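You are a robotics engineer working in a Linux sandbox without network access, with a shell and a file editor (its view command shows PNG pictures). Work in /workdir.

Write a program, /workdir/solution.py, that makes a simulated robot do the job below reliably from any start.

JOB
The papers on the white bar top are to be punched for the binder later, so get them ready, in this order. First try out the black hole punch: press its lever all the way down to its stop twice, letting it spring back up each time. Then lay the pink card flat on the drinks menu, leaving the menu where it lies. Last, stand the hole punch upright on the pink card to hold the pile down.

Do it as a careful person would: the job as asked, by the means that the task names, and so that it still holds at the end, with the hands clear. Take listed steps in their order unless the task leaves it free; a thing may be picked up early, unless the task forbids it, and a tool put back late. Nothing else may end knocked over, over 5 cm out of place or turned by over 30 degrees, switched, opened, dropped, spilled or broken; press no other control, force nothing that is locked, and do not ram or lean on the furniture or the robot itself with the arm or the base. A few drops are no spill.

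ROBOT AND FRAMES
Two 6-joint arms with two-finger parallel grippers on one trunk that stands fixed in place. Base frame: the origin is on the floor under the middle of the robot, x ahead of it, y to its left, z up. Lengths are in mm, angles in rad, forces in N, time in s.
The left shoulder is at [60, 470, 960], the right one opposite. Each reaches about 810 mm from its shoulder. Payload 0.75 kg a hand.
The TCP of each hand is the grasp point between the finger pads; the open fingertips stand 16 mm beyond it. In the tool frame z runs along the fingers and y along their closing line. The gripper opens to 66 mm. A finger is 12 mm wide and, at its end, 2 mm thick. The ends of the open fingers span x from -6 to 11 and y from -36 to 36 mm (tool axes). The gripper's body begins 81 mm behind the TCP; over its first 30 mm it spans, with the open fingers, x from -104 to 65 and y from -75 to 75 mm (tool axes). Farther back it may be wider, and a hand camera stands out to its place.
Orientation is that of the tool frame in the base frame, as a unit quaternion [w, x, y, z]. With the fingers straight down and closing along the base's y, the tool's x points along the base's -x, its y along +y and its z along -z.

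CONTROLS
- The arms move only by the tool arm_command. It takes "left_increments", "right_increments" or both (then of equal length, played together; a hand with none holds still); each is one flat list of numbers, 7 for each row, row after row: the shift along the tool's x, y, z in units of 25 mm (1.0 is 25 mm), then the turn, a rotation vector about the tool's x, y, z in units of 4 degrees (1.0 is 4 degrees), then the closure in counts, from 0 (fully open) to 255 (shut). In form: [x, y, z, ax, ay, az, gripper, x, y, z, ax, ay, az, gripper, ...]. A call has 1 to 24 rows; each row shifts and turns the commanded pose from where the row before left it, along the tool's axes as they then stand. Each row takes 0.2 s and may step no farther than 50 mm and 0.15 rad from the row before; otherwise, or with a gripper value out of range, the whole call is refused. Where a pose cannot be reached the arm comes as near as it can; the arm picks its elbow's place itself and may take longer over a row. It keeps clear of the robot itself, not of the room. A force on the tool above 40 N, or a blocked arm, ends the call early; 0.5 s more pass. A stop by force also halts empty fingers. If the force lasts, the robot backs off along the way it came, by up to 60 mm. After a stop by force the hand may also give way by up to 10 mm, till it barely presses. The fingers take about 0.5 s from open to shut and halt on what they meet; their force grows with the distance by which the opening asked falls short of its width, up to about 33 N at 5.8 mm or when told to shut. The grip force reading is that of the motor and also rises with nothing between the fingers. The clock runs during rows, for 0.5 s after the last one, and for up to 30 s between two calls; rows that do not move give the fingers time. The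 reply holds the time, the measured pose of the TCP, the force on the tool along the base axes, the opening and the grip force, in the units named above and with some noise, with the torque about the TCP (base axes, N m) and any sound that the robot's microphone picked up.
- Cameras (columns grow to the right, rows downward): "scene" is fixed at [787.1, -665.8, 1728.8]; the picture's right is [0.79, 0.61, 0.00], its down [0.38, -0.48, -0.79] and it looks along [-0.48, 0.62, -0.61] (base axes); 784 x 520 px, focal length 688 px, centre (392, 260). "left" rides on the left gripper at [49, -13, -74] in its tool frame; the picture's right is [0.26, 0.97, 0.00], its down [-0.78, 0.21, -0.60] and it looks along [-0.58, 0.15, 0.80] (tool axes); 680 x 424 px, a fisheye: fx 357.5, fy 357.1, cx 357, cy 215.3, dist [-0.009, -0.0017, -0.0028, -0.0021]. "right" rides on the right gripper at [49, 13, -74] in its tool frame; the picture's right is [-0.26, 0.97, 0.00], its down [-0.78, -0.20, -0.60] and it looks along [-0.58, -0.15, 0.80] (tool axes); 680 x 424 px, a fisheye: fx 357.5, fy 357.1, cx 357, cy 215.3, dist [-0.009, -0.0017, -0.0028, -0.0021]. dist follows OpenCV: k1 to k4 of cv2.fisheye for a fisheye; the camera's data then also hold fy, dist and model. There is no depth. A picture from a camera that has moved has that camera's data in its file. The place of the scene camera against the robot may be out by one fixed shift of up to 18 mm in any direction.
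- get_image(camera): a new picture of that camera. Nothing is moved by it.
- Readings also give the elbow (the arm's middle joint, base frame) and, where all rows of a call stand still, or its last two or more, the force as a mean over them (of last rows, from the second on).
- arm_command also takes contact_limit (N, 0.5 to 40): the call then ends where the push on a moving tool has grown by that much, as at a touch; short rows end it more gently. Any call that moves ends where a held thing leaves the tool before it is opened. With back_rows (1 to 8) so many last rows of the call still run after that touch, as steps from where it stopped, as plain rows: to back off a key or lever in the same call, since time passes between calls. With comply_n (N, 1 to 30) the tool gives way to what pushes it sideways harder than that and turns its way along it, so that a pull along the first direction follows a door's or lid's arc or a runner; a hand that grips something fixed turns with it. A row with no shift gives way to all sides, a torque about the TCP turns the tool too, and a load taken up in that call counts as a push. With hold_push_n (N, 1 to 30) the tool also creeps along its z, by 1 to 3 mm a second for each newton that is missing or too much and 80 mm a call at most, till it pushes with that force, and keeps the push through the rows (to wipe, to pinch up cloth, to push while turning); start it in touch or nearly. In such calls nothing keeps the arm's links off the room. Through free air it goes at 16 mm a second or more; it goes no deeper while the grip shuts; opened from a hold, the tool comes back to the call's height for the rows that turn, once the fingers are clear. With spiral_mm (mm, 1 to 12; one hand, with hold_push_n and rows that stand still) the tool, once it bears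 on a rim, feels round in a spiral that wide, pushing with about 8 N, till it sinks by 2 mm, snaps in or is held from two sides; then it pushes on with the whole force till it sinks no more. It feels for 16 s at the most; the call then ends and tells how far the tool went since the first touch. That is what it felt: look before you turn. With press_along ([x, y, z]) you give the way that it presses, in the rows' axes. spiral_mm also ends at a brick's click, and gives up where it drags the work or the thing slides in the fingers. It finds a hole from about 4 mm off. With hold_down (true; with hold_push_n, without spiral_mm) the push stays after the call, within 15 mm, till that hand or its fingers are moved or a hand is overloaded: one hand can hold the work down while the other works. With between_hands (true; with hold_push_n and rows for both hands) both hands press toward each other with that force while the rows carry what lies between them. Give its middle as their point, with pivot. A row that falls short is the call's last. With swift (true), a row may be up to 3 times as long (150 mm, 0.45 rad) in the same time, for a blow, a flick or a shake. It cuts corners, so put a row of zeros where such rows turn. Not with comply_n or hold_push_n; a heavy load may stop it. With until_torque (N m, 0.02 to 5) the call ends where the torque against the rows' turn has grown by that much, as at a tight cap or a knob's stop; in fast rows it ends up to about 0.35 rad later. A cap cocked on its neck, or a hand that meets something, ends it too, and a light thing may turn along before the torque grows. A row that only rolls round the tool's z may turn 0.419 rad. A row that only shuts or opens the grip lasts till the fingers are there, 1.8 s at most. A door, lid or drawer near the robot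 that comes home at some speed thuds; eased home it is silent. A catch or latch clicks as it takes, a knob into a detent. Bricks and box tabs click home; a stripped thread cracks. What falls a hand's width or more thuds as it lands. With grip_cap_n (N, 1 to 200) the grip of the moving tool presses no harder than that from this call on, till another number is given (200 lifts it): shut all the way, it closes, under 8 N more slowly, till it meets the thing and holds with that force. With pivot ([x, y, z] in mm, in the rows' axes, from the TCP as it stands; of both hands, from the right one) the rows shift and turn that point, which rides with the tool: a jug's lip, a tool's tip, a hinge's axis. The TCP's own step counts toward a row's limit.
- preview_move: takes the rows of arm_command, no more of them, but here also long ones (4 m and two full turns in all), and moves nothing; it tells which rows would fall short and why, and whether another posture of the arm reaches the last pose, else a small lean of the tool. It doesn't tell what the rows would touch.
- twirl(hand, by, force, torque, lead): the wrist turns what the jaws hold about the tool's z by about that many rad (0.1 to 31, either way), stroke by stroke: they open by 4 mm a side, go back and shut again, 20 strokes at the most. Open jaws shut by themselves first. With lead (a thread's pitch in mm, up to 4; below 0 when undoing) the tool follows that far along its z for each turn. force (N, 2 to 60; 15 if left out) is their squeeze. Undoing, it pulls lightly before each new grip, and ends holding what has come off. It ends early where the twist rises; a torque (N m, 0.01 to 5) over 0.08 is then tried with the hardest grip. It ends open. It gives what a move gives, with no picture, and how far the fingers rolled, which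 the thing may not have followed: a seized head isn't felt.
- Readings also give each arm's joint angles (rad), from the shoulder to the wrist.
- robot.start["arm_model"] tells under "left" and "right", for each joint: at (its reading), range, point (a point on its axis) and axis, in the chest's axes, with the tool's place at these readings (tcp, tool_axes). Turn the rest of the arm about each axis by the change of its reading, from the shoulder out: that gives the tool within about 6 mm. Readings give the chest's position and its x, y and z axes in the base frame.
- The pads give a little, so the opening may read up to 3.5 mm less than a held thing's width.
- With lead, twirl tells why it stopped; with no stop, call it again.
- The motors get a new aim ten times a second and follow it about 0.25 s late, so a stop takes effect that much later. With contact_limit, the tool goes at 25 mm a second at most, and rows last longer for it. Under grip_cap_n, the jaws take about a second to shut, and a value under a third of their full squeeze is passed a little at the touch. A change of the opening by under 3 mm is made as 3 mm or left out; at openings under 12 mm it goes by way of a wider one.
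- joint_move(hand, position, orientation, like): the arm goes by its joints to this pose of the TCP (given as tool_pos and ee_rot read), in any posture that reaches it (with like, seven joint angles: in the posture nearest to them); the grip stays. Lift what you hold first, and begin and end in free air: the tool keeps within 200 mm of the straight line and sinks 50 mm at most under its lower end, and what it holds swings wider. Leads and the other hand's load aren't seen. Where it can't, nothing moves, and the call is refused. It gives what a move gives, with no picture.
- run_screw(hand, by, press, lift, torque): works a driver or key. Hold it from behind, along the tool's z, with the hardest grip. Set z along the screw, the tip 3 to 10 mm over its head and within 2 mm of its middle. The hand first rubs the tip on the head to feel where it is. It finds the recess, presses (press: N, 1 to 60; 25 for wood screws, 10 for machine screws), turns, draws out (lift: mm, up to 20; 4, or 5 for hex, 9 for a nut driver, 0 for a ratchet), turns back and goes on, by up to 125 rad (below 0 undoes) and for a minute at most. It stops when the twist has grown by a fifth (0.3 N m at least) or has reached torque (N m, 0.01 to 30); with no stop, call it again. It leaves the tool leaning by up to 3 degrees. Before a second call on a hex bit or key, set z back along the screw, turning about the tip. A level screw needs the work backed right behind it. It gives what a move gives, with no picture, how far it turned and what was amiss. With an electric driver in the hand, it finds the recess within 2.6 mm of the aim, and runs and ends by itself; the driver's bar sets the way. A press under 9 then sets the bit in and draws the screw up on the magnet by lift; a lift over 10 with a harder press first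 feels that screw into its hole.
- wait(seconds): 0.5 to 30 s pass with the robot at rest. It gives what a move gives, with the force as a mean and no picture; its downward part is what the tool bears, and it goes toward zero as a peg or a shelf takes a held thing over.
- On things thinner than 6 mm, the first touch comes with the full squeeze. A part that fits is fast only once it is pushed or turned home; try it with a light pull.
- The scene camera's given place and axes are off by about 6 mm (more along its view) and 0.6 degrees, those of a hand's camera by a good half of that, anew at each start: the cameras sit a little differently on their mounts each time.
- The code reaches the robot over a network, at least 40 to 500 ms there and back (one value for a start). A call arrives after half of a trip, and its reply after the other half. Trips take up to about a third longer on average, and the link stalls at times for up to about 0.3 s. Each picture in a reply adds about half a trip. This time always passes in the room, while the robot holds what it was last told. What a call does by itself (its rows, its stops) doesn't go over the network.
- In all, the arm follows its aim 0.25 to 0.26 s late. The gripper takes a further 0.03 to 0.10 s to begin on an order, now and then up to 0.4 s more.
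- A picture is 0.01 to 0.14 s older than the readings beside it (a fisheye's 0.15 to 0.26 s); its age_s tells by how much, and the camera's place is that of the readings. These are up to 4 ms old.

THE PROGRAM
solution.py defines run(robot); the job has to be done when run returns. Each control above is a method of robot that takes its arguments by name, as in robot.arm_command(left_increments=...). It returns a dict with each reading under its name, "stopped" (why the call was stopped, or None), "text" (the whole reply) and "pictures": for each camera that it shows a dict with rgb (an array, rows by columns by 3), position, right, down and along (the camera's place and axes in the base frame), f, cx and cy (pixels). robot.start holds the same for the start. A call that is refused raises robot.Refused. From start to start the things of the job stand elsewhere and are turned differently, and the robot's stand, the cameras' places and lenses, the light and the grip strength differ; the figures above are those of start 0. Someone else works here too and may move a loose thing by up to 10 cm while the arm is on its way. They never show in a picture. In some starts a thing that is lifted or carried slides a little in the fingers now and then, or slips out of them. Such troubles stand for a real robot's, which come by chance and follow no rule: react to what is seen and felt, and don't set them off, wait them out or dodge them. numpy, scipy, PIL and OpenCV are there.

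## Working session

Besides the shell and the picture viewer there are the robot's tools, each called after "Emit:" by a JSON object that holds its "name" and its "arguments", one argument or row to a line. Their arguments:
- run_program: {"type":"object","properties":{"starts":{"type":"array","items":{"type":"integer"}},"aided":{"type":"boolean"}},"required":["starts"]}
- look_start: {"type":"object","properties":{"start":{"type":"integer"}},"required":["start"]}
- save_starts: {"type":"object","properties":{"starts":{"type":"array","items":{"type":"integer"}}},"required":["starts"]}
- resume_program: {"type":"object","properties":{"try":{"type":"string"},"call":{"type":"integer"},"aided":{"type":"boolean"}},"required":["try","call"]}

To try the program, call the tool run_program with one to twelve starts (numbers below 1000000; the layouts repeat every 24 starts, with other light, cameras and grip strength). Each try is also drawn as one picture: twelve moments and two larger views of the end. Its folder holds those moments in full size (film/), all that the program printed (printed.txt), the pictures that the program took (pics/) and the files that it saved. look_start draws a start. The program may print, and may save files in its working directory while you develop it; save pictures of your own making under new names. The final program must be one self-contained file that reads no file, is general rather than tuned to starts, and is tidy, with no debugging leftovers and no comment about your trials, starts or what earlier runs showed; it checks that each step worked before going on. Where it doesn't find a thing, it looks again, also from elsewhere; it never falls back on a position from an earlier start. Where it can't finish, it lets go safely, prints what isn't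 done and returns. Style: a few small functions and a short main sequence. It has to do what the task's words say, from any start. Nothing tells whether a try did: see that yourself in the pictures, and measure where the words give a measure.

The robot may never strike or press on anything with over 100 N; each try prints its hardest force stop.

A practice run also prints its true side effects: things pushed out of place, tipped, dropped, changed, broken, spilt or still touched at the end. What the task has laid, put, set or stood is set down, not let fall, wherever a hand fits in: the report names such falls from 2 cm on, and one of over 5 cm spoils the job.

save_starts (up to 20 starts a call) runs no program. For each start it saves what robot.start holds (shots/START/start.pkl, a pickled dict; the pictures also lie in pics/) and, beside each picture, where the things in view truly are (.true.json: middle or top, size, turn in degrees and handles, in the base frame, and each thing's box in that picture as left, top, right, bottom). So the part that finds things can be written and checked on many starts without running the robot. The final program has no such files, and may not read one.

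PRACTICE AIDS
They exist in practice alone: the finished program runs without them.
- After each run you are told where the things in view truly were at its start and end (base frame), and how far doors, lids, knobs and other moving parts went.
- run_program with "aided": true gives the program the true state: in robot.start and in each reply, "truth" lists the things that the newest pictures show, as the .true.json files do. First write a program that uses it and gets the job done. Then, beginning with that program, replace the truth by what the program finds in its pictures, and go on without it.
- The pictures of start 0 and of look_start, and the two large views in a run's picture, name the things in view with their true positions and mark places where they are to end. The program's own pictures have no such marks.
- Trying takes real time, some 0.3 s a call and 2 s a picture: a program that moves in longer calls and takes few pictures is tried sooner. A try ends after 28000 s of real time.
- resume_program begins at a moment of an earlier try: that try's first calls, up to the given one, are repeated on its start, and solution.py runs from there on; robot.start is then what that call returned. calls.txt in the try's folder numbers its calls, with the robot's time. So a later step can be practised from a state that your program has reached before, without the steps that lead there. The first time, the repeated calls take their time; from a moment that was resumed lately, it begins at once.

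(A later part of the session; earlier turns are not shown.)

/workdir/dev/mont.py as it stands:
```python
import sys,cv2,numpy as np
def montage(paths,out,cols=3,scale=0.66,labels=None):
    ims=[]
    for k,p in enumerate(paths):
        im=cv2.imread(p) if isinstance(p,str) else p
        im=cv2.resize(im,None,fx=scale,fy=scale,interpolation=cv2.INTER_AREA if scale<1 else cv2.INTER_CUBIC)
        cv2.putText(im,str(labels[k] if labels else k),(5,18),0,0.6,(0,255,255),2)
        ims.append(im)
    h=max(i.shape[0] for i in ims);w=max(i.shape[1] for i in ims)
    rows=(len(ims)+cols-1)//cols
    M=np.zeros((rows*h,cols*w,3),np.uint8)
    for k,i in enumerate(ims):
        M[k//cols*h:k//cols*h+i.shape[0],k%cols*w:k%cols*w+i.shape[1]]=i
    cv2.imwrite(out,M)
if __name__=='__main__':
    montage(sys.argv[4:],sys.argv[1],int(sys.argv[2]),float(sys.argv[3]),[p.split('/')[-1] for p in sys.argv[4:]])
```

View /tmp/m0.png

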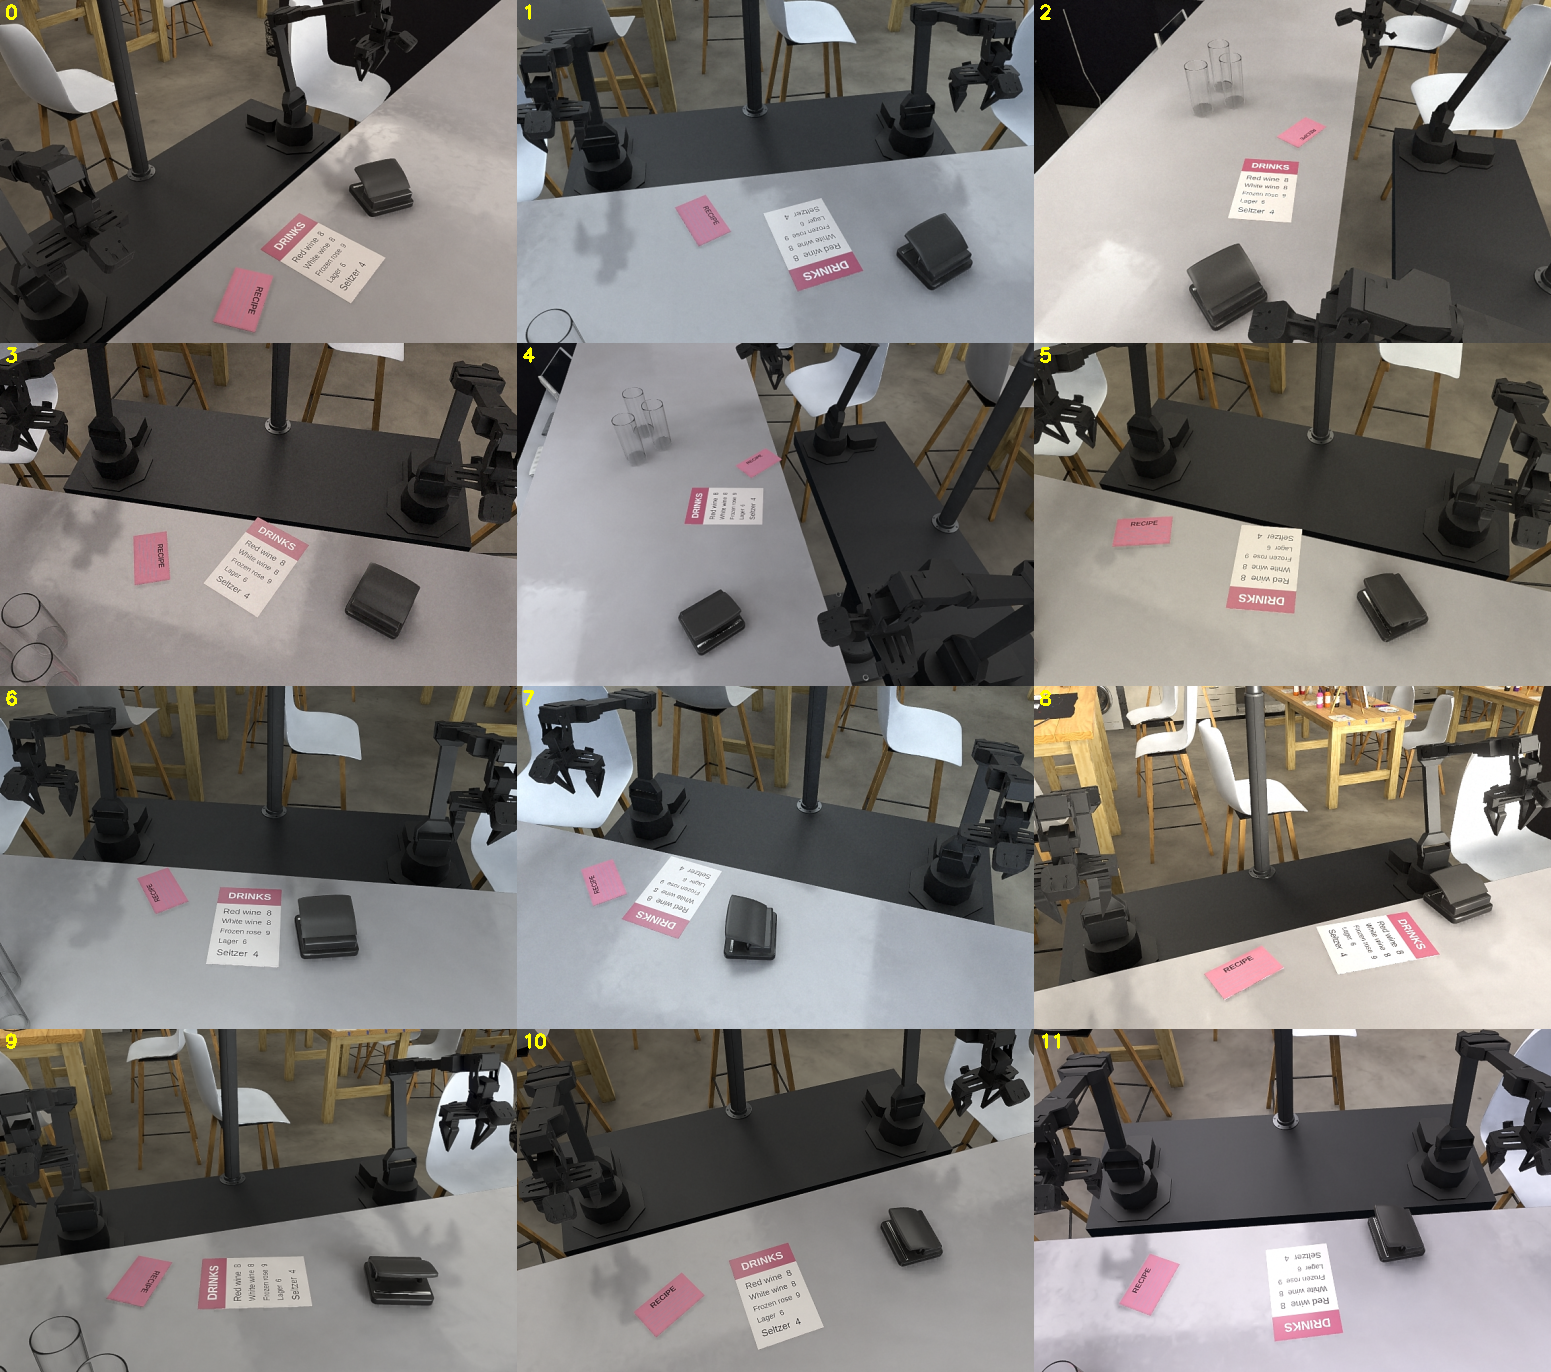

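View /tmp/m1.png

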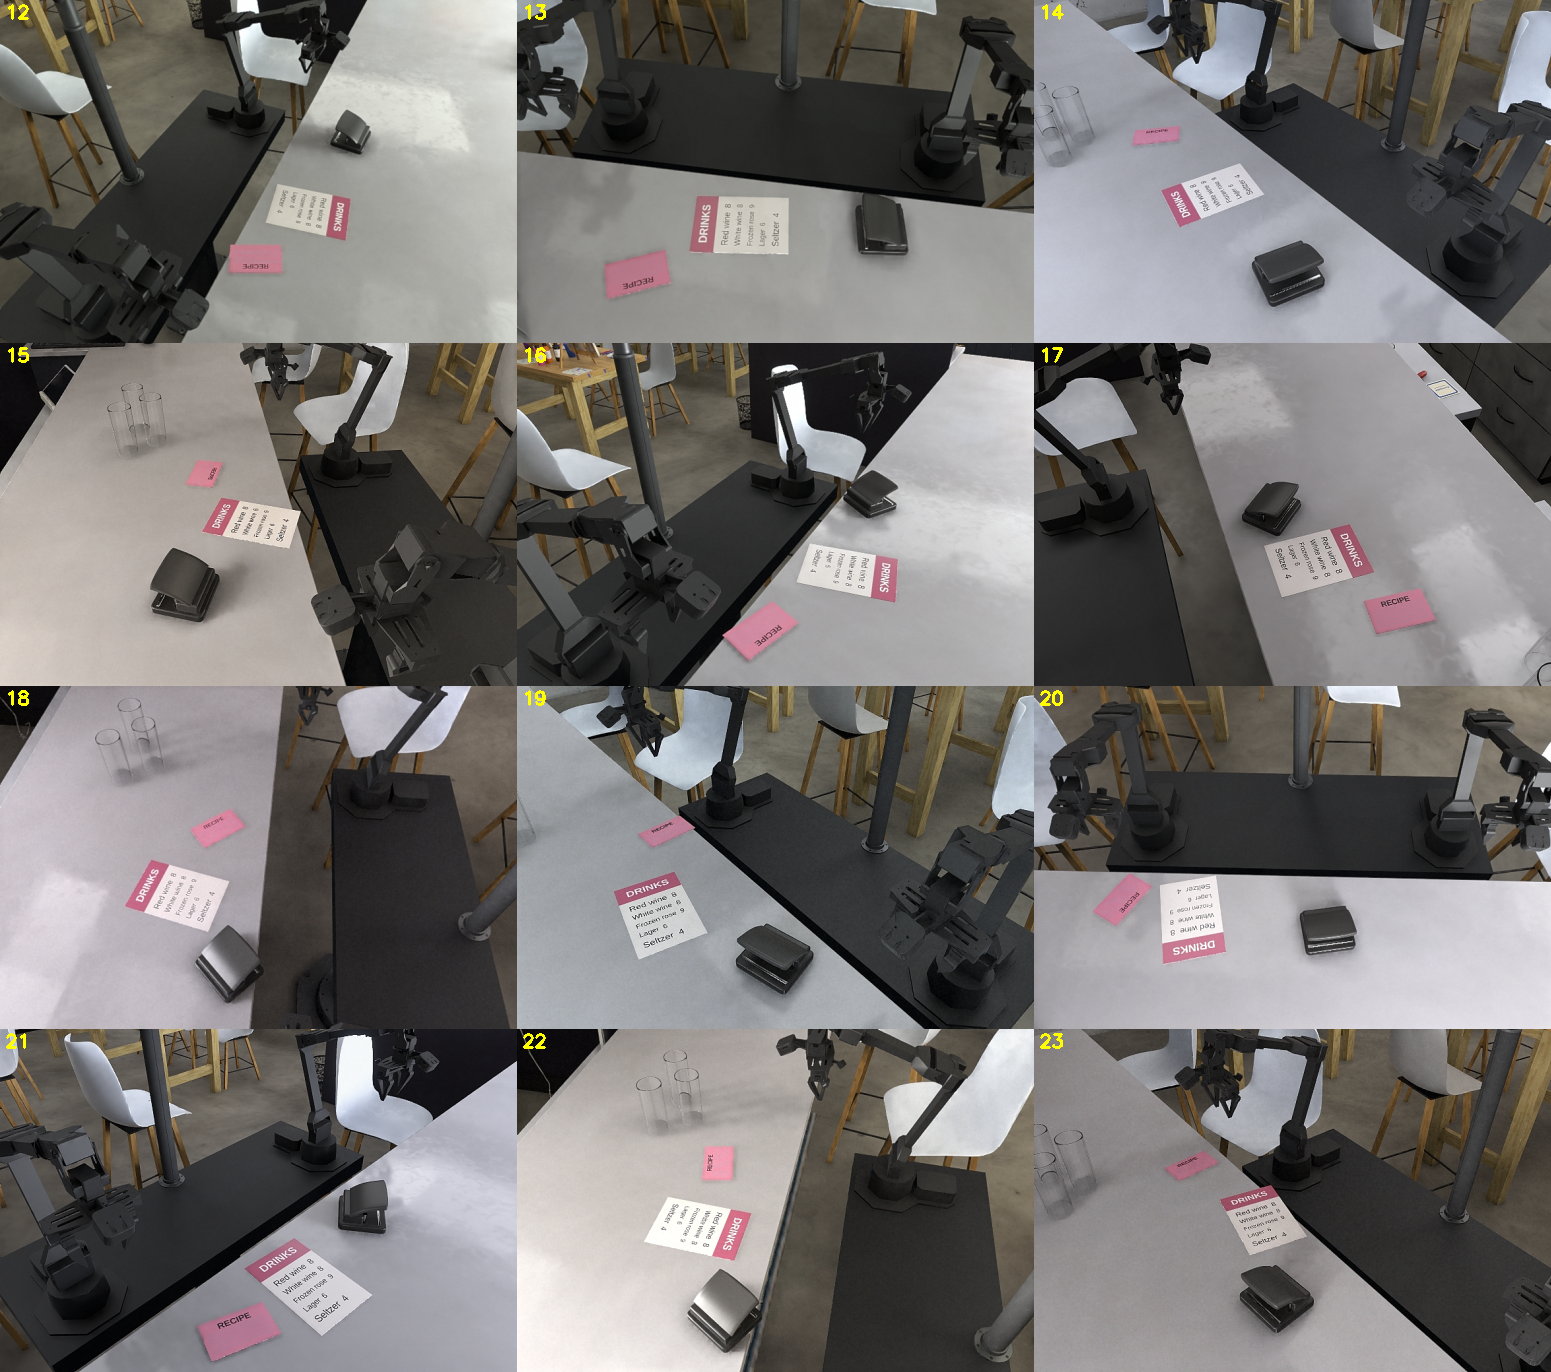

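```bash
cd /workdir/dev; cat > zoom.py <<'E'
from mont import *
import json
ims=[];lab=[]
for i in [2,7,8,9,14,15,17,19,21,22,23,26,5,6,16,18]:
    im=cv2.imread(f'../shots/{i}/pics/000_scene.png')
    T={t['name']:t for t in json.load(open(f'../shots/{i}/pics/000_scene.true.json'))['things']}
    a=T['hole punch']['box'];b=T['hole punch lever']['box']
    cx=(min(a[0],b[0])+max(a[2],b[2]))//2;cy=(min(a[1],b[1])+max(a[3],b[3]))//2
    im=cv2.copyMakeBorder(im,80,80,80,80,0)
    c=im[cy+10:cy+150,cx+10:cx+150]
    c=(255*(c/255.)**0.55).astype(np.uint8)
    ims.append(c);lab.append(i)
montage(ims,'/tmp/z.png',4,2.8,lab)
E
python3 zoom.py
python3 - <<'E'
import json
for i in range(24):
    T={t['name']:t for t in json.load(open(f'/workdir/shots/{i}/pics/000_scene.true.json'))['things']}
    print(i,*[f"{n[:12]}: {t['centre'][:2]} {t.get('yaw')}" for n,t in T.items() if 'lever' not in n])
E
```

```text
0 booking card: [457.0, -283.0] -68.0 laminated dr: [512.0, -102.0] 89.0 hole punch: [527.0, 128.0] -122.0 tall glass: [735.0, -510.0] 180.0
1 booking card: [451.0, -191.0] 22.0 laminated dr: [545.0, 31.0] -79.0 hole punch: [633.0, 265.0] -68.0
2 booking card: [464.0, -237.0] 60.0 laminated dr: [512.0, 3.0] -175.0 hole punch: [516.0, 301.0] 45.0 tall glass: [690.0, -349.0] 180.0
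3 booking card: [471.0, -188.0] 20.0 laminated dr: [445.0, 48.0] 66.0 hole punch: [501.0, 314.0] -112.0 tall glass: [690.0, -322.0] 180.0
4 booking card: [396.0, -202.0] -148.0 laminated dr: [519.0, -41.0] -102.0 hole punch: [588.0, 304.0] -156.0 tall glass: [690.0, -354.0] 180.0
5 booking card: [419.0, -277.0] 109.0 laminated dr: [432.0, 21.0] -80.0 hole punch: [460.0, 296.0] 40.0 tall glass: [690.0, -411.0] 180.0
6 booking card: [410.0, -200.0] -144.0 laminated dr: [488.0, 4.0] 93.0 hole punch: [505.0, 167.0] -79.0 tall glass: [690.0, -421.0] 180.0
7 booking card: [463.0, -351.0] -135.0 laminated dr: [450.0, -176.0] -95.0 hole punch: [511.0, 30.0] 14.0 tall glass: [690.0, -586.0] 180.0
8 booking card: [414.0, -213.0] 107.0 laminated dr: [423.0, 58.0] -6.0 hole punch: [381.0, 288.0] -85.0 tall glass: [690.0, -387.0] 180.0
9 booking card: [448.0, -314.0] -30.0 laminated dr: [506.0, -100.0] 168.0 hole punch: [586.0, 164.0] 74.0 tall glass: [690.0, -417.0] 180.0
10 booking card: [513.0, -340.0] 117.0 laminated dr: [557.0, -125.0] 91.0 hole punch: [533.0, 209.0] -2.0
11 booking card: [460.0, -336.0] 155.0 laminated dr: [499.0, -8.0] -87.0 hole punch: [389.0, 217.0] 6.0 tall glass: [690.0, -422.0] 180.0
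12 booking card: [396.0, -234.0] -157.0 laminated dr: [472.0, -43.0] -82.0 hole punch: [508.0, 284.0] -95.0
13 booking card: [597.0, -218.0] -66.0 laminated dr: [452.0, -28.0] -173.0 hole punch: [426.0, 277.0] 7.0 tall glass: [690.0, -464.0] 180.0
14 booking card: [523.0, -302.0] 151.0 laminated dr: [526.0, 9.0] -99.0 hole punch: [539.0, 312.0] 165.0 tall glass: [690.0, -417.0] 180.0
15 booking card: [546.0, -205.0] 74.0 laminated dr: [436.0, 19.0] -112.0 hole punch: [592.0, 232.0] 69.0 tall glass: [690.0, -398.0] 180.0
16 booking card: [381.0, -305.0] -107.0 laminated dr: [465.0, -65.0] -76.0 hole punch: [412.0, 221.0] 149.0 tall glass: [690.0, -475.0] 180.0
17 booking card: [619.0, -206.0] -5.0 laminated dr: [510.0, -31.0] -92.0 hole punch: [455.0, 130.0] 42.0 tall glass: [730.0, -460.0] 180.0
18 booking card: [516.0, -125.0] -140.0 laminated dr: [582.0, 83.0] -103.0 hole punch: [436.0, 255.0] -44.0
19 booking card: [390.0, -238.0] -178.0 laminated dr: [544.0, 4.0] 169.0 hole punch: [436.0, 261.0] 105.0 tall glass: [690.0, -438.0] 180.0
20 booking card: [409.0, -427.0] -29.0 laminated dr: [454.0, -253.0] -77.0 hole punch: [484.0, 68.0] 100.0 tall glass: [690.0, -592.0] 180.0
21 booking card: [510.0, -362.0] 69.0 laminated dr: [523.0, -192.0] 84.0 hole punch: [488.0, 54.0] 124.0
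22 booking card: [527.0, -256.0] -77.0 laminated dr: [509.0, -41.0] 88.0 hole punch: [388.0, 167.0] -31.0 tall glass: [728.0, -350.0] 180.0
23 booking card: [427.0, -440.0] -175.0 laminated dr: [393.0, -152.0] 168.0 hole punch: [510.0, 74.0] 96.0 tall glass: [690.0, -520.0] 180.0
```

View /tmp/z.png

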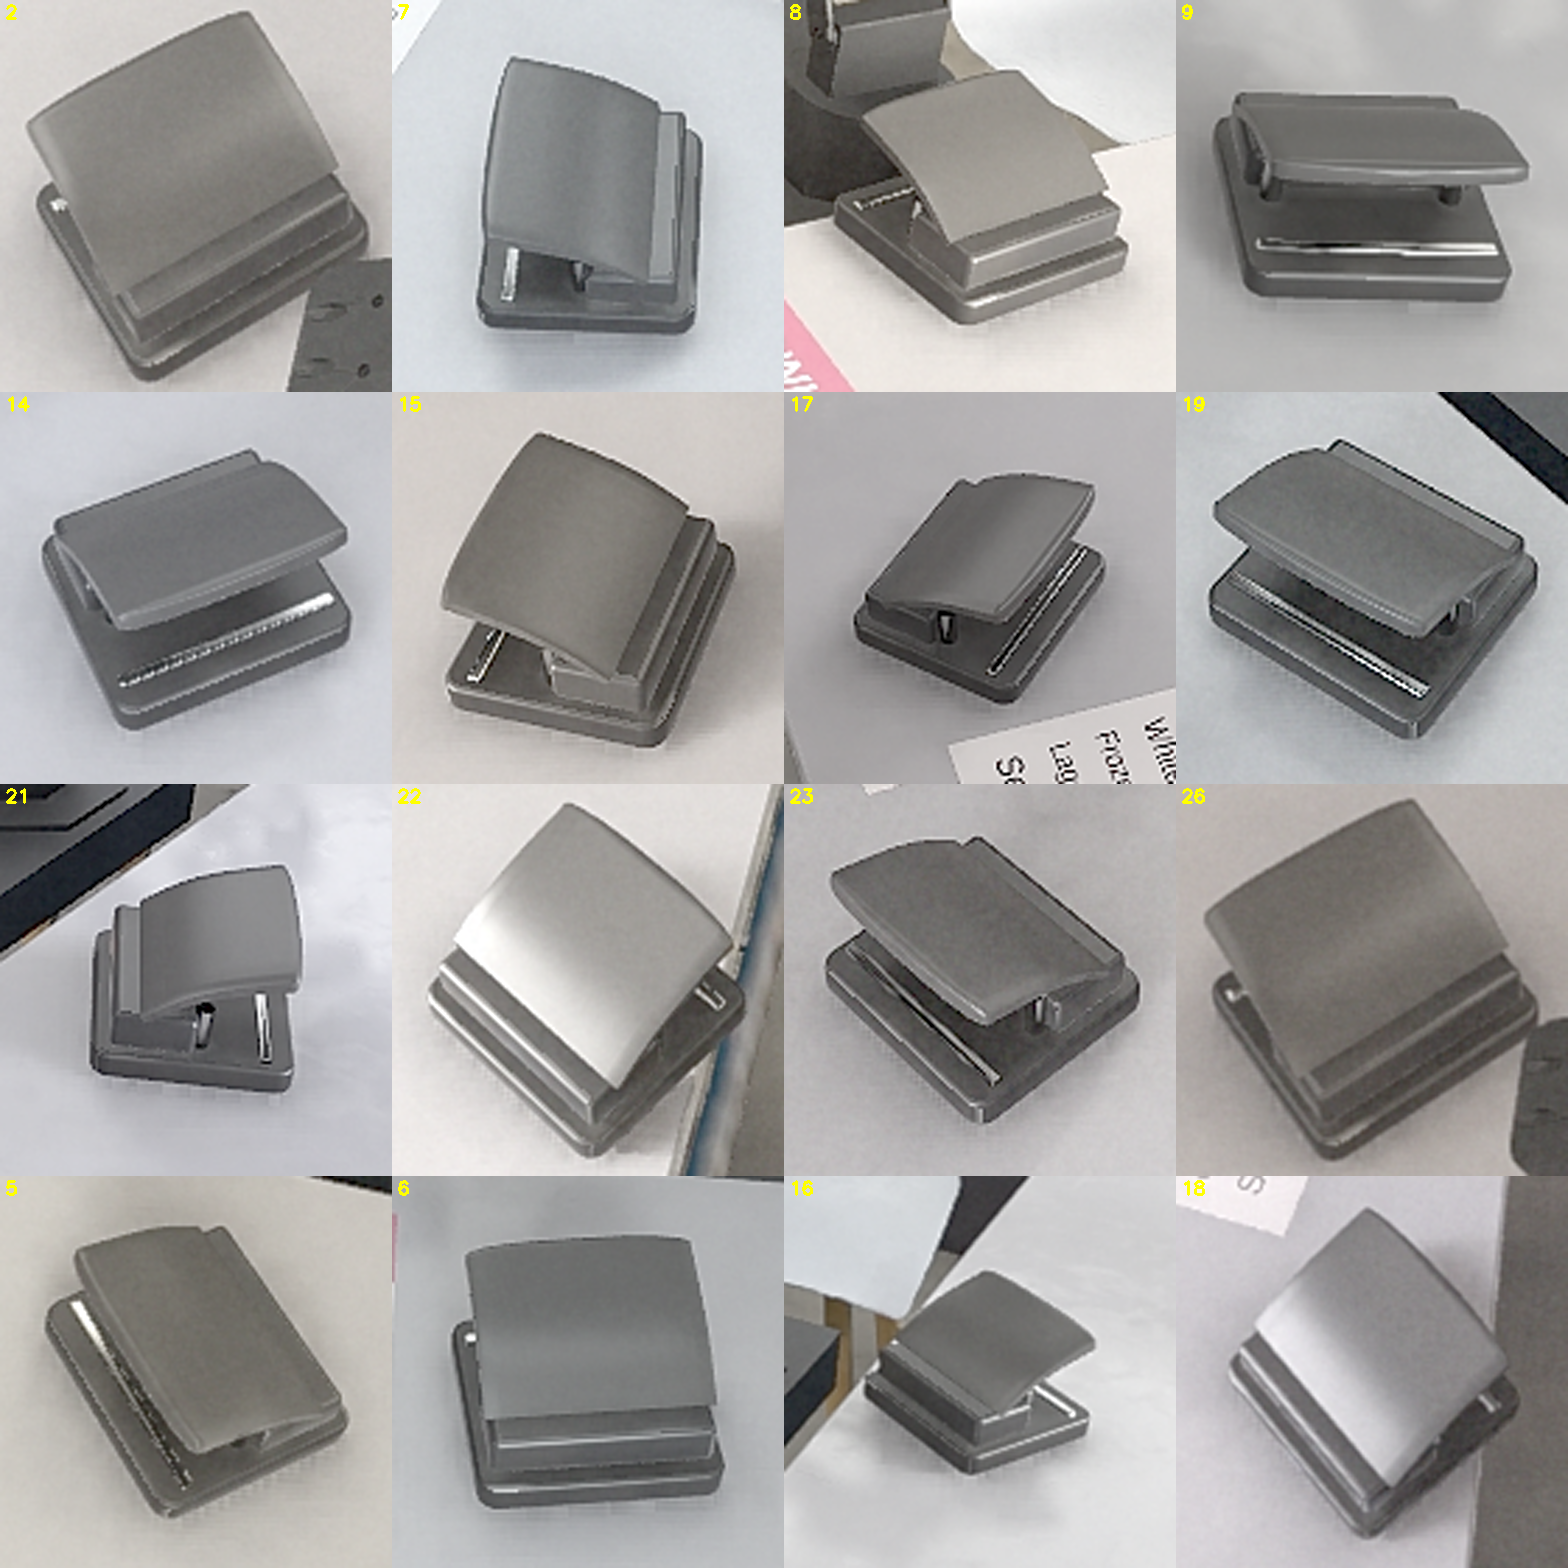

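```bash
cd /workdir/dev; cat > zoom2.py <<'E'
from mont import *
import json,pickle
ims=[];lab=[]
for i,h in [(1,'left'),(6,'right'),(7,'right'),(8,'left'),(9,'left'),(16,'left'),(21,'left'),(20,'right'),(19,'left')]:
    s=pickle.load(open(f'../shots/{i}/start.pkl','rb'));p=s['pictures']['scene']
    im=p['rgb'][...,::-1].copy()
    d=np.array(s[h+'_tool_pos'])+[0,0,80]-p['position']
    cx=int(p['cx']+p['f']*d@p['right']/(d@p['along']));cy=int(p['cy']+p['f']*d@p['down']/(d@p['along']))
    im=cv2.copyMakeBorder(im,200,200,200,200,0)
    c=im[cy+100:cy+300,cx+100:cx+300]
    c=(255*(c/255.)**0.5).astype(np.uint8)
    ims.append(c);lab.append(i)
montage(ims,'/tmp/z.png',3,2.4,lab)
E
python3 zoom2.py
```

```text
(no output)
```

View /tmp/z.png

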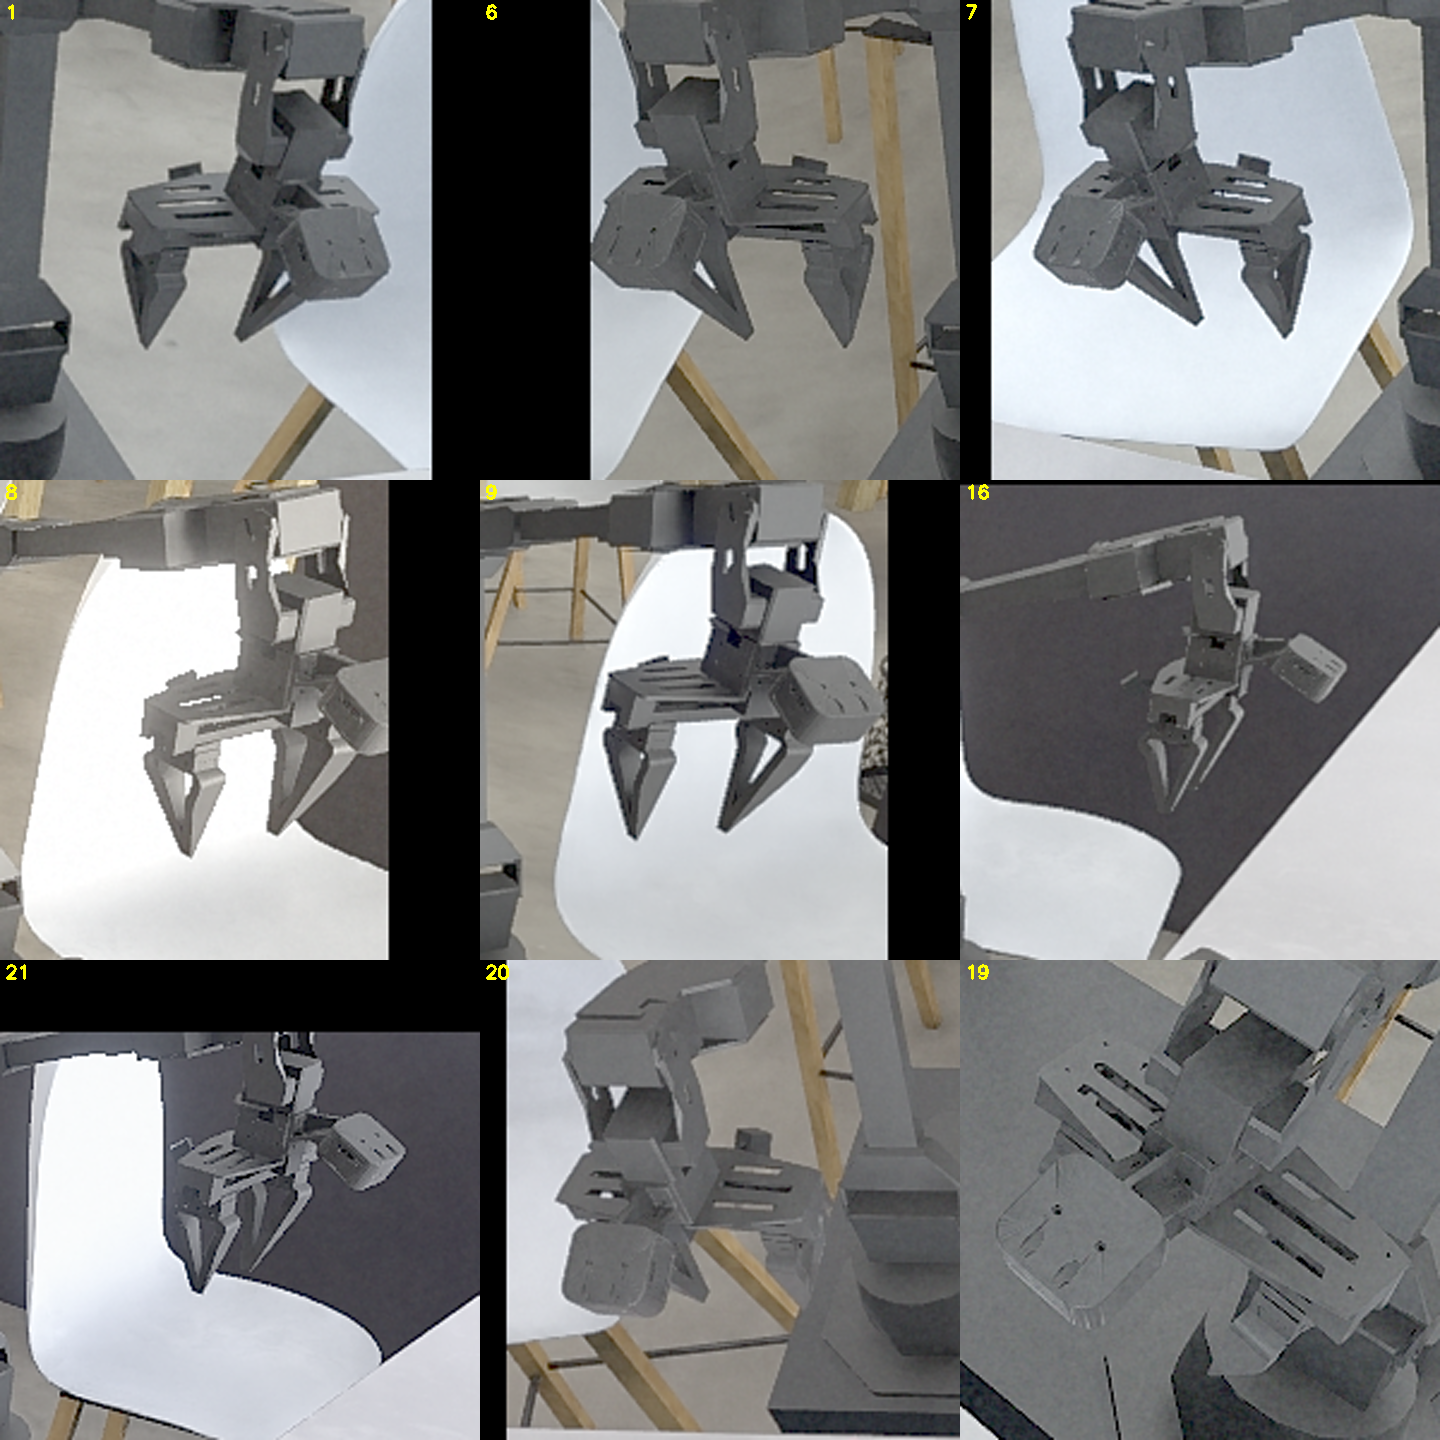

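```bash
cd /workdir/dev; cat > kin.py <<'E'
import numpy as np, pickle, time, os
from scipy.spatial.transform import Rotation as Rot, Slerp
def rz(a): c,s=np.cos(a),np.sin(a); return np.array([[c,-s,0],[s,c,0],[0,0,1.]])
def ry(a): c,s=np.cos(a),np.sin(a); return np.array([[c,0,s],[0,1.,0],[-s,0,c]])
def rx(a): c,s=np.cos(a),np.sin(a); return np.array([[1.,0,0],[0,c,-s],[0,s,c]])
L1,L2,L3,A1=305.9,300.0,199.7,0.1961
SG={'left':-1,'right':1}
SH={'left':np.array([60,470,960.]),'right':np.array([60,-470,960.])}
LO=np.array([-3.054,-1.815,0.035,-3.054,-1.8326,-3.054]);HI=np.array([3.054,1.2217,3.1067,3.054,2.199,3.054])
def fk(h,q):
    s=SG[h];B=rz(s*q[0])
    e=SH[h]+B@ry(q[1]+A1)@[0,0,L1]
    F=B@ry(q[1]+q[2]);w=e+F@[0,0,L2]
    R=F@rz(s*q[3])@ry(q[4])@rz(s*q[5])
    return w+R[:,2]*L3,R,e,w
def wrap(a): return (a+np.pi)%(2*np.pi)-np.pi
def ik(h,p,R):
    s=SG[h];w=p-R[:,2]*L3-SH[h];r=np.hypot(*w[:2]);d=np.linalg.norm(w)
    if d>L1+L2-1e-6 or d<30: return []
    yaw=np.arctan2(w[1],w[0]);a=np.arctan2(r,w[2])
    b=np.arccos((L1**2+d*d-L2**2)/(2*L1*d));c=np.pi-np.arccos((L1**2+L2**2-d*d)/(2*L1*L2))
    q1=a-b-A1;q2=c+A1
    M=(rz(yaw)@ry(q1+q2)).T@R
    t=np.arccos(np.clip(M[2,2],-1,1));u=np.arctan2(M[1,2],M[0,2]);v=np.arctan2(M[2,1],-M[2,0])
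    out=[]
    for (uu,tt,vv) in((u,t,v),(wrap(u+np.pi),-t,wrap(v+np.pi))):
        q=np.array([s*yaw,q1,q2,s*uu,tt,s*vv])
        if (q>=LO).all() and (q<=HI).all(): out.append(q)
    return out
def q2R(q): return Rot.from_quat([q[1],q[2],q[3],q[0]]).as_matrix()
def R2q(R): x,y,z,w=Rot.from_matrix(R).as_quat(); return [w,x,y,z]
def tool(az,tilt,roll=0): 
    return rz(np.radians(az))@ry(np.pi-np.radians(tilt))@rz(np.radians(roll))
class Arm:
    def __init__(s,robot,h):
        s.r=robot;s.h=h;s.last=robot.start;s.p,s.R=s.meas();s.g=0;s.log=[]
    def meas(s): return np.array(s.last[s.h+'_tool_pos']),q2R(s.last[s.h+'_ee_rot'])
    def q(s): return np.delete(np.array(s.last[s.h+'_joint angles']),2)
    def send(s,poses,**k):
        for i in range(0,len(poses),24):
            rows=[]
            for p,R in poses[i:i+24]:
                rows+=list(s.R.T@(p-s.p)/25)+list(Rot.from_matrix(s.R.T@R).as_rotvec()/np.radians(4))+[s.g]
                s.p,s.R=p,R
            s.last=s.r.arm_command(**{s.h+'_increments':[float(x) for x in rows]},**k)
            if s.last['stopped']: break
        return s.last
    def line(s,p,R=None,step=25,rstep=0.1,still=0,**k):
        R=s.R if R is None else R;p=np.array(p,float)
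        rv=Rot.from_matrix(s.R.T@R).as_rotvec()
        n=int(max(1,np.ceil(np.linalg.norm(p-s.p)/step),np.ceil(np.linalg.norm(rv)/rstep)))
        return s.send([(s.p+(p-s.p)*t,s.R@Rot.from_rotvec(rv*t).as_matrix()) for t in np.arange(1,n+1)/n]+[(p,R)]*still,**k)
    def show(s,tag=''):
        p,R=s.meas();l=s.last
        print(tag,f"t={l['time_s']} cmd",s.p.round(1),'meas-cmd',(p-s.p).round(1),'rot',np.degrees(Rot.from_matrix(s.R.T@R).as_rotvec()).round(1),'F',l[s.h+'_ft_force'],'M',l[s.h+'_moment'],'w',l[s.h+'_width'],l[s.h+'_grasp_force'],'q',s.q(),'stop',l['stopped'],'pics',list(l.get('pictures',{})))
E
cat > e1.py <<'E'
def run(robot):
    print(os.getcwd(),os.listdir('.'),os.path.exists('/workdir/dev'))
    T={t['name']:t for t in robot.start['truth']}
    L=Arm(robot,'left');Rr=Arm(robot,'right');rec=[]
    def snap(a,tag,scene=False):
        r=robot.get_image(camera=a.h);r['tag']=tag;r['hand']=a.h;r['cmd']=(a.p,a.R);r['state']={k:v for k,v in a.last.items() if k!='pictures'};rec.append(r)
        if scene:
            r=robot.get_image(camera='scene');r['tag']=tag;r['hand']='scene';rec.append(r)
    L.line(L.p+[0,0,40]);L.show('up');print(L.last['text'])
    for i in range(3): L.line(L.p);L.show('zero')
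    print(robot.get_image(camera='left')['text'])
    P=np.array(T['hole punch']['centre'])
    az=np.degrees(np.arctan2(*(P-SH['left'])[1::-1]))
    for k,(daz,tilt,roll,dist) in enumerate([(0,20,0,160),(0,45,0,150),(0,70,0,150),(35,60,0,130),(-45,60,0,130),(-45,60,90,130),(0,45,90,130),(0,45,180-20,130),(0,10,90,130)]):
        R=tool(az+daz,tilt,roll);p=P+[0,0,40]-R[:,2]*dist
        if not ik('left',p,R): print('no ik',k);continue
        L.line(p,R,still=2);L.show(f'v{k}');snap(L,f'v{k}',True)
    L.line([350,400,1220],tool(0,20));L.show('back')
    M=np.array(T['laminated drinks menu']['centre']);C=np.array(T['booking card']['centre'])
    for k,(tg,daz,tilt,roll,dist) in enumerate([(C,0,0,0,200),(C,0,20,0,150),(M,0,30,0,170),(M,0,55,0,200),(M,0,55,90,200),(M,0,55,-90,200),(C,0,30,-90,150),(C,-30,70,-90,250)]):
        az=np.degrees(np.arctan2(*(tg-SH['right'])[1::-1]))
        R=tool(az+daz,tilt,roll);p=tg+[0,0,40]-R[:,2]*dist
        if not ik('right',p,R): print('no ik',k);continue
        Rr.line(p,R,still=2);Rr.show(f'w{k}');snap(Rr,f'w{k}',True)
    pickle.dump(rec,open('rec.pkl','wb'))
E
cat kin.py e1.py > ../solution.py
```

```text
(no output)
```

Emit:
{"name": "run_program", "arguments": {
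  "starts": [0],
  "aided": true
}}

```text
start 0: the program ran to its end; ended at 62 s after 50 calls; force stops 0; side effects: none; picture: runs/003_start0/film.png
truly, at the start (base frame, mm): hole punch lever middle [518.0, 134.0, 1093.0], turned to -0.0 degrees (shut 0.0, open 16.0); booking card middle [457.0, -283.0, 1036.0], turned -68.0 degrees; laminated drinks menu middle [512.0, -102.0, 1036.0], turned 89.0 degrees; hole punch middle [527.0, 128.0, 1054.0], turned -122.0 degrees; tall glass middle [735.0, -510.0, 1110.0], turned 180.0 degrees
truly, at the end (base frame, mm): hole punch lever middle [518.0, 134.0, 1093.0], turned to -0.0 degrees (shut 0.0, open 16.0); booking card middle [457.0, -283.0, 1036.0], turned -68.0 degrees; laminated drinks menu middle [512.0, -102.0, 1036.0], turned 89.0 degrees; hole punch middle [527.0, 128.0, 1054.0], turned -122.0 degrees
truly, parts that move: hole punch lever turns from 0 (shut) to 16 (open) degrees: -0 at the start, -0 to -0 on the way, -0 at the end
 1.14   1.283] stop None pics []
v4 t=17.9 cmd [ 509.8  239.3 1159. ] meas-cmd [-1.8 -0.2 -2.7] rot [-0.1  0.6  0.2] F [-13.8, 1.4, -5.5] M [0.14, -0.12, 0.25] w 65.9 0.0 q [ 0.145  0.23   1.276  1.     1.347 -1.361] stop None pics []
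v5 t=22.7 cmd [ 509.8  239.3 1159. ] meas-cmd [-0.3  0.1 -2.3] rot [ 0.7 -0.  -0.2] F [-0.7, 0.4, 2.0] M [0.03, 0.09, -0.08] w 65.9 0.1 q [ 0.143  0.237  1.264  1.002  1.354 -2.923] stop None pics []
v6 t=26.1 cmd [ 452.8  182.3 1185.9] meas-cmd [  3.2  -1.5 -16.3] rot [2.  0.4 0.5] F [-0.9, 2.7, -10.8] M [-0.28, -0.18, -0.02] w 65.9 0.1 q [ 0.634  0.     1.386 -0.01   1.007 -1.576] stop None pics []
v7 t=30.4 cmd [ 452.8  182.3 1185.9] meas-cmd [  2.4  -3.3 -10.9] rot [ 0.8 -1.1  0.2] F [6.4, -6.7, 3.9] M [0.22, 0.3, 0.03] w 65.9 0.1 q [ 6.390e-01 -2.000e-03  1.374e+00 -1.400e-02  1.007e+00 -2.784e+00] stop None pics []
no ik 8
back t=33.1 cmd [ 350.  400. 1220.] meas-cmd [  97.9 -208.9  -43.2] rot [  25.6   29.8 -151.4] F [11.7, -7.7, 4.9] M [-0.29, -0.17, 0.0] w 65.9 0.0 q [ 0.599 -0.023  1.374  0.065  1.066 -3.06 ] stop None pics []
no ik 0
w1 t=36.0 cmd [ 410.6 -304.9 1217. ] meas-cmd [-2.  -1.1 -1.1] rot [0.3 0.7 0.3] F [-10.8, -7.0, -12.1] M [-0.09, 0.35, 0.02] w 65.9 0.1 q [ 0.442 -0.012  1.086 -0.005  1.733  0.007] stop None pics []
w2 t=39.0 cmd [ 446.1 -155.7 1223.2] meas-cmd [-0.4  0.2 -1.4] rot [ 0.5  0.4 -0.1] F [-12.0, -11.9, -14.2] M [0.15, -0.04, -0.01] w 65.9 0.1 q [ 0.689  0.325  0.644 -0.012  1.658  0.   ] stop None pics []
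w3 t=41.6 cmd [ 385.  -205.4 1190.7] meas-cmd [ 3.1  1.5 -7.7] rot [ 0.5  1.5 -0.6] F [11.1, 5.9, 8.4] M [-0.18, 0.35, 0.0] w 65.9 0.1 q [ 0.686 -0.312  1.756 -0.014  0.766  0.   ] stop None pics []
w4 t=46.5 cmd [ 385.  -205.4 1190.7] meas-cmd [ 2.2  3.4 -7.1] rot [ 1.2 -0.  -0.4] F [7.0, 9.2, 7.2] M [-0.29, 0.27, -0.04] w 65.9 0.1 q [ 0.689 -0.314  1.759 -0.005  0.756  1.569] stop None pics []
w5 t=55.2 cmd [ 385.  -205.4 1190.7] meas-cmd [ 2.1  1.8 -7.7] rot [-1.3  0.4  0. ] F [4.0, 1.8, 1.3] M [-0.09, 0.34, -0.01] w 65.9 0.0 q [ 0.689 -0.318  1.763 -0.021  0.759 -1.552] stop None pics []
w6 t=57.8 cmd [ 389.2 -315.  1205.9] meas-cmd [-2.5  0.9 -0.6] rot [-0.3  0.3 -0.3] F [-8.5, -2.9, -11.8] M [0.13, -0.27, -0.01] w 65.9 0.1 q [ 0.452 -0.244  1.428 -0.012  1.44  -1.566] stop None pics []
w7 t=61.3 cmd [ 222.9 -263.4 1161.5] meas-cmd [-1.4 -0.4  1.7] rot [ 0.1 -0.2 -0.4] F [2.1, 1.5, 4.4] M [0.06, 0.24, 0.32] w 65.9 0.0 q [ 1.686 -0.447  2.103 -1.204  1.726  0.141] stop None pics []
```

```bash
cd /workdir; ls runs/003_start0 runs/003_start0/pics | head -40; head -50 runs/003_start0/printed.txt | cut -c1-250; head -20 runs/003_start0/calls.txt | cut -c1-200
```

```text
runs/003_start0:
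calls.txt
film
film.png
pics
printed.txt
rec.pkl
solution.py

runs/003_start0/pics:
000_left.json
000_left.png
000_right.json
000_right.png
000_scene.json
000_scene.png
005_left.json
005_left.png
008_left.json
008_left.png
009_scene.json
009_scene.png
011_left.json
011_left.png
012_scene.json
012_scene.png
014_left.json
014_left.png
015_scene.json
015_scene.png
017_left.json
017_left.png
018_scene.json
018_scene.png
020_left.json
020_left.png
021_scene.json
021_scene.png
023_left.json
023_left.png
/workdir/runs/003_start0 ['.link', 'solution.py', 'printed.txt', 'pics'] True
up t=1.0 cmd [ 300.4  470.4 1198.1] meas-cmd [-2.7 -0.2 -1.1] rot [-0.  -0.2 -0. ] F [-9.7, 0.3, -15.1] M [0.05, -0.25, 0.02] w 65.9 0.1 q [ 2.000e-03 -2.970e-01  1.410e+00 -2.000e-03  2.033e+00 -3.000e-03] stop None pics []
time_s: 1.0
left_tool_pos: [297.7, 470.2, 1197.0]
left_ee_rot: [-0.002, 0.002, 1.0, 0.001]
left_ft_force: [-9.7, 0.3, -15.1]
left_moment: [0.05, -0.25, 0.02]
left_width: 65.9
left_grasp_force: 0.1
left_joint angles: [0.002, -0.297, 0.0, 1.41, -0.002, 2.033, -0.003]
left_elbow: [29.1, 470.0, 1264.0]
right_tool_pos: [300.8, -470.0, 1158.1]
right_ee_rot: [-0.003, 0.001, 1.0, 0.001]
right_ft_force: [-1.2, -0.8, -1.0]
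right_moment: [0.11, 0.12, 0.06]
right_width: 65.9
right_grasp_force: 0.0
right_joint angles: [-0.002, -0.335, 0.0, 1.583, 0.002, 1.901, 0.0]
right_elbow: [17.9, -470.0, 1263.0]
left joints allow a turn about the tool's z of: [2.967, -2.967]
chest position: [-0.1, -0.1, 959.9]
chest axes: [[1.0, 0.0, 0.0], [0.0, 1.0, 0.0], [0.0, 0.0, 1.0]]
zero t=1.9 cmd [ 300.4  470.4 1198.1] meas-cmd [-3.2 -0.4 -0.1] rot [-0.  -0.2 -0. ] F [-10.5, 0.7, -13.3] M [0.03, -0.31, 0.04] w 65.9 0.0 q [ 2.000e-03 -2.950e-01  1.405e+00 -2.000e-03  2.037e+00 -3.000e-03] stop None pics []
zero t=2.8 cmd [ 300.4  470.4 1198.1] meas-cmd [-3.2 -0.4  0.1] rot [-0.  -0.2 -0. ] F [-9.6, 1.0, -14.1] M [0.02, -0.32, -0.01] w 65.9 0.0 q [ 2.000e-03 -2.950e-01  1.405e+00 -2.000e-03  2.037e+00 -3.000e-03] stop None pics []
zero t=3.7 cmd [ 300.4  470.4 1198.1] meas-cmd [-3.1 -0.5  0.3] rot [-0.  -0.2 -0. ] F [-8.3, 0.5, -12.0] M [0.02, -0.29, -0.02] w 65.9 0.1 q [ 2.000e-03 -2.950e-01  1.403e+00 -2.000e-03  2.037e+00 -3.000e-03] stop None pics []
taken
no ik 0
v1 t=7.6 cmd [ 441.4  190.7 1200.1] meas-cmd [-3.2  0.3 -2.5] rot [-0.4  0.7  0. ] F [-11.1, 9.7, -11.1] M [0.13, 0.4, -0.02] w 65.9 0.0 q [ 0.641 -0.063  1.372 -0.016  1.059  0.012] stop None pics []
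v2 t=10.3 cmd [ 413.3  211.3 1145.3] meas-cmd [ 3.6 -3.9 -9. ] rot [0.  1.6 0.4] F [11.2, -9.8, 5.2] M [0.32, 0.22, 0.0] w 65.9 0.1 q [ 0.635 -0.321  2.072 -0.017  0.195  0.01 ] stop None pics []
v3 t=13.4 cmd [ 414.4  130.4 1159. ] meas-cmd [-1.2  0.5 -3.6] rot [-0.5 -0.1  0.8] F [-6.5, 14.8, -8.4] M [-0.17, 0.01, -0.32] w 65.9 0.1 q [ 1.08   0.075  1.494 -0.99   1.14   1.283] stop None pics []
v4 t=17.9 cmd [ 509.8  239.3 1159. ] meas-cmd [-1.8 -0.2 -2.7] rot [-0.1  0.6  0.2] F [-13.8, 1.4, -5.5] M [0.14, -0.12, 0.25] w 65.9 0.0 q [ 0.145  0.23   1.276  1.     1.347 -1.361] stop None pics []
v5 t=22.7 cmd [ 509.8  239.3 1159. ] meas-cmd [-0.3  0.1 -2.3] rot [ 0.7 -0.  -0.2] F [-0.7, 0.4, 2.0] M [0.03, 0.09, -0.08] w 65.9 0.1 q [ 0.143  0.237  1.264  1.002  1.354 -2.923] stop None pics []
v6 t=26.1 cmd [ 452.8  182.3 1185.9] meas-cmd [  3.2  -1.5 -16.3] rot [2.  0.4 0.5] F [-0.9, 2.7, -10.8] M [-0.28, -0.18, -0.02] w 65.9 0.1 q [ 0.634  0.     1.386 -0.01   1.007 -1.576] stop None pics []
v7 t=30.4 cmd [ 452.8  182.3 1185.9] meas-cmd [  2.4  -3.3 -10.9] rot [ 0.8 -1.1  0.2] F [6.4, -6.7, 3.9] M [0.22, 0.3, 0.03] w 65.9 0.1 q [ 6.390e-01 -2.000e-03  1.374e+00 -1.400e-02  1.007e+00 -2.784e+00] stop None pics []
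no ik 8
back t=33.1 cmd [ 350.  400. 1220.] meas-cmd [  97.9 -208.9  -43.2] rot [  25.6   29.8 -151.4] F [11.7, -7.7, 4.9] M [-0.29, -0.17, 0.0] w 65.9 0.0 q [ 0.599 -0.023  1.374  0.065  1.066 -3.06 ] stop None pics []
no ik 0
w1 t=36.0 cmd [ 410.6 -304.9 1217. ] meas-cmd [-2.  -1.1 -1.1] rot [0.3 0.7 0.3] F [-10.8, -7.0, -12.1] M [-0.09, 0.35, 0.02] w 65.9 0.1 q [ 0.442 -0.012  1.086 -0.005  1.733  0.007] stop None pics []
w2 t=39.0 cmd [ 446.1 -155.7 1223.2] meas-cmd [-0.4  0.2 -1.4] rot [ 0.5  0.4 -0.1] F [-12.0, -11.9, -14.2] M [0.15, -0.04, -0.01] w 65.9 0.1 q [ 0.689  0.325  0.644 -0.012  1.658  0.   ] stop None pics []
w3 t=41.6 cmd [ 385.  -205.4 1190.7] meas-cmd [ 3.1  1.5 -7.7] rot [ 0.5  1.5 -0.6] F [11.1, 5.9, 8.4] M [-0.18, 0.35, 0.0] w 65.9 0.1 q [ 0.686 -0.312  1.756 -0.014  0.766  0.   ] stop None pics []
w4 t=46.5 cmd [ 385.  -205.4 1190.7] meas-cmd [ 2.2  3.4 -7.1] rot [ 1.2 -0.  -0.4] F [7.0, 9.2, 7.2] M [-0.29, 0.27, -0.04] w 65.9 0.1 q [ 0.689 -0.314  1.759 -0.005  0.756  1.569] stop None pics []
w5 t=55.2 cmd [ 385.  -205.4 1190.7] meas-cmd [ 2.1  1.8 -7.7] rot [-1.3  0.4  0. ] F [4.0, 1.8, 1.3] M [-0.09, 0.34, -0.01] w 65.9 0.0 q [ 0.689 -0.318  1.763 -0.021  0.759 -1.552] stop None pics []
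w6 t=57.8 cmd [ 389.2 -315.  1205.9] meas-cmd [-2.5  0.9 -0.6] rot [-0.3  0.3 -0.3] F [-8.5, -2.9, -11.8] M [0.13, -0.27, -0.01] w 65.9 0.1 q [ 0.452 -0.244  1.428 -0.012  1.44  -1.566] stop None pics []
w7 t=61.3 cmd [ 222.9 -263.4 1161.5] meas-cmd [-1.4 -0.4  1.7] rot [ 0.1 -0.2 -0.4] F [2.1, 1.5, 4.4] M [0.06, 0.24, 0.32] w 65.9 0.0 q [ 1.686 -0.447  2.103 -1.204  1.726  0.141] stop None pics []
1 1.0 s arm_command
2 1.9 s arm_command
3 2.8 s arm_command
4 3.7 s arm_command
5 3.9 s get_image
6 7.6 s arm_command
7 7.8 s get_image
8 8.1 s get_image
9 10.3 s arm_command
10 10.4 s get_image
11 10.7 s get_image
12 13.4 s arm_command
13 13.6 s get_image
14 13.9 s get_image
15 17.9 s arm_command
16 18.0 s get_image
17 18.3 s get_image
18 22.7 s arm_command
19 22.9 s get_image
20 23.1 s get_image
```

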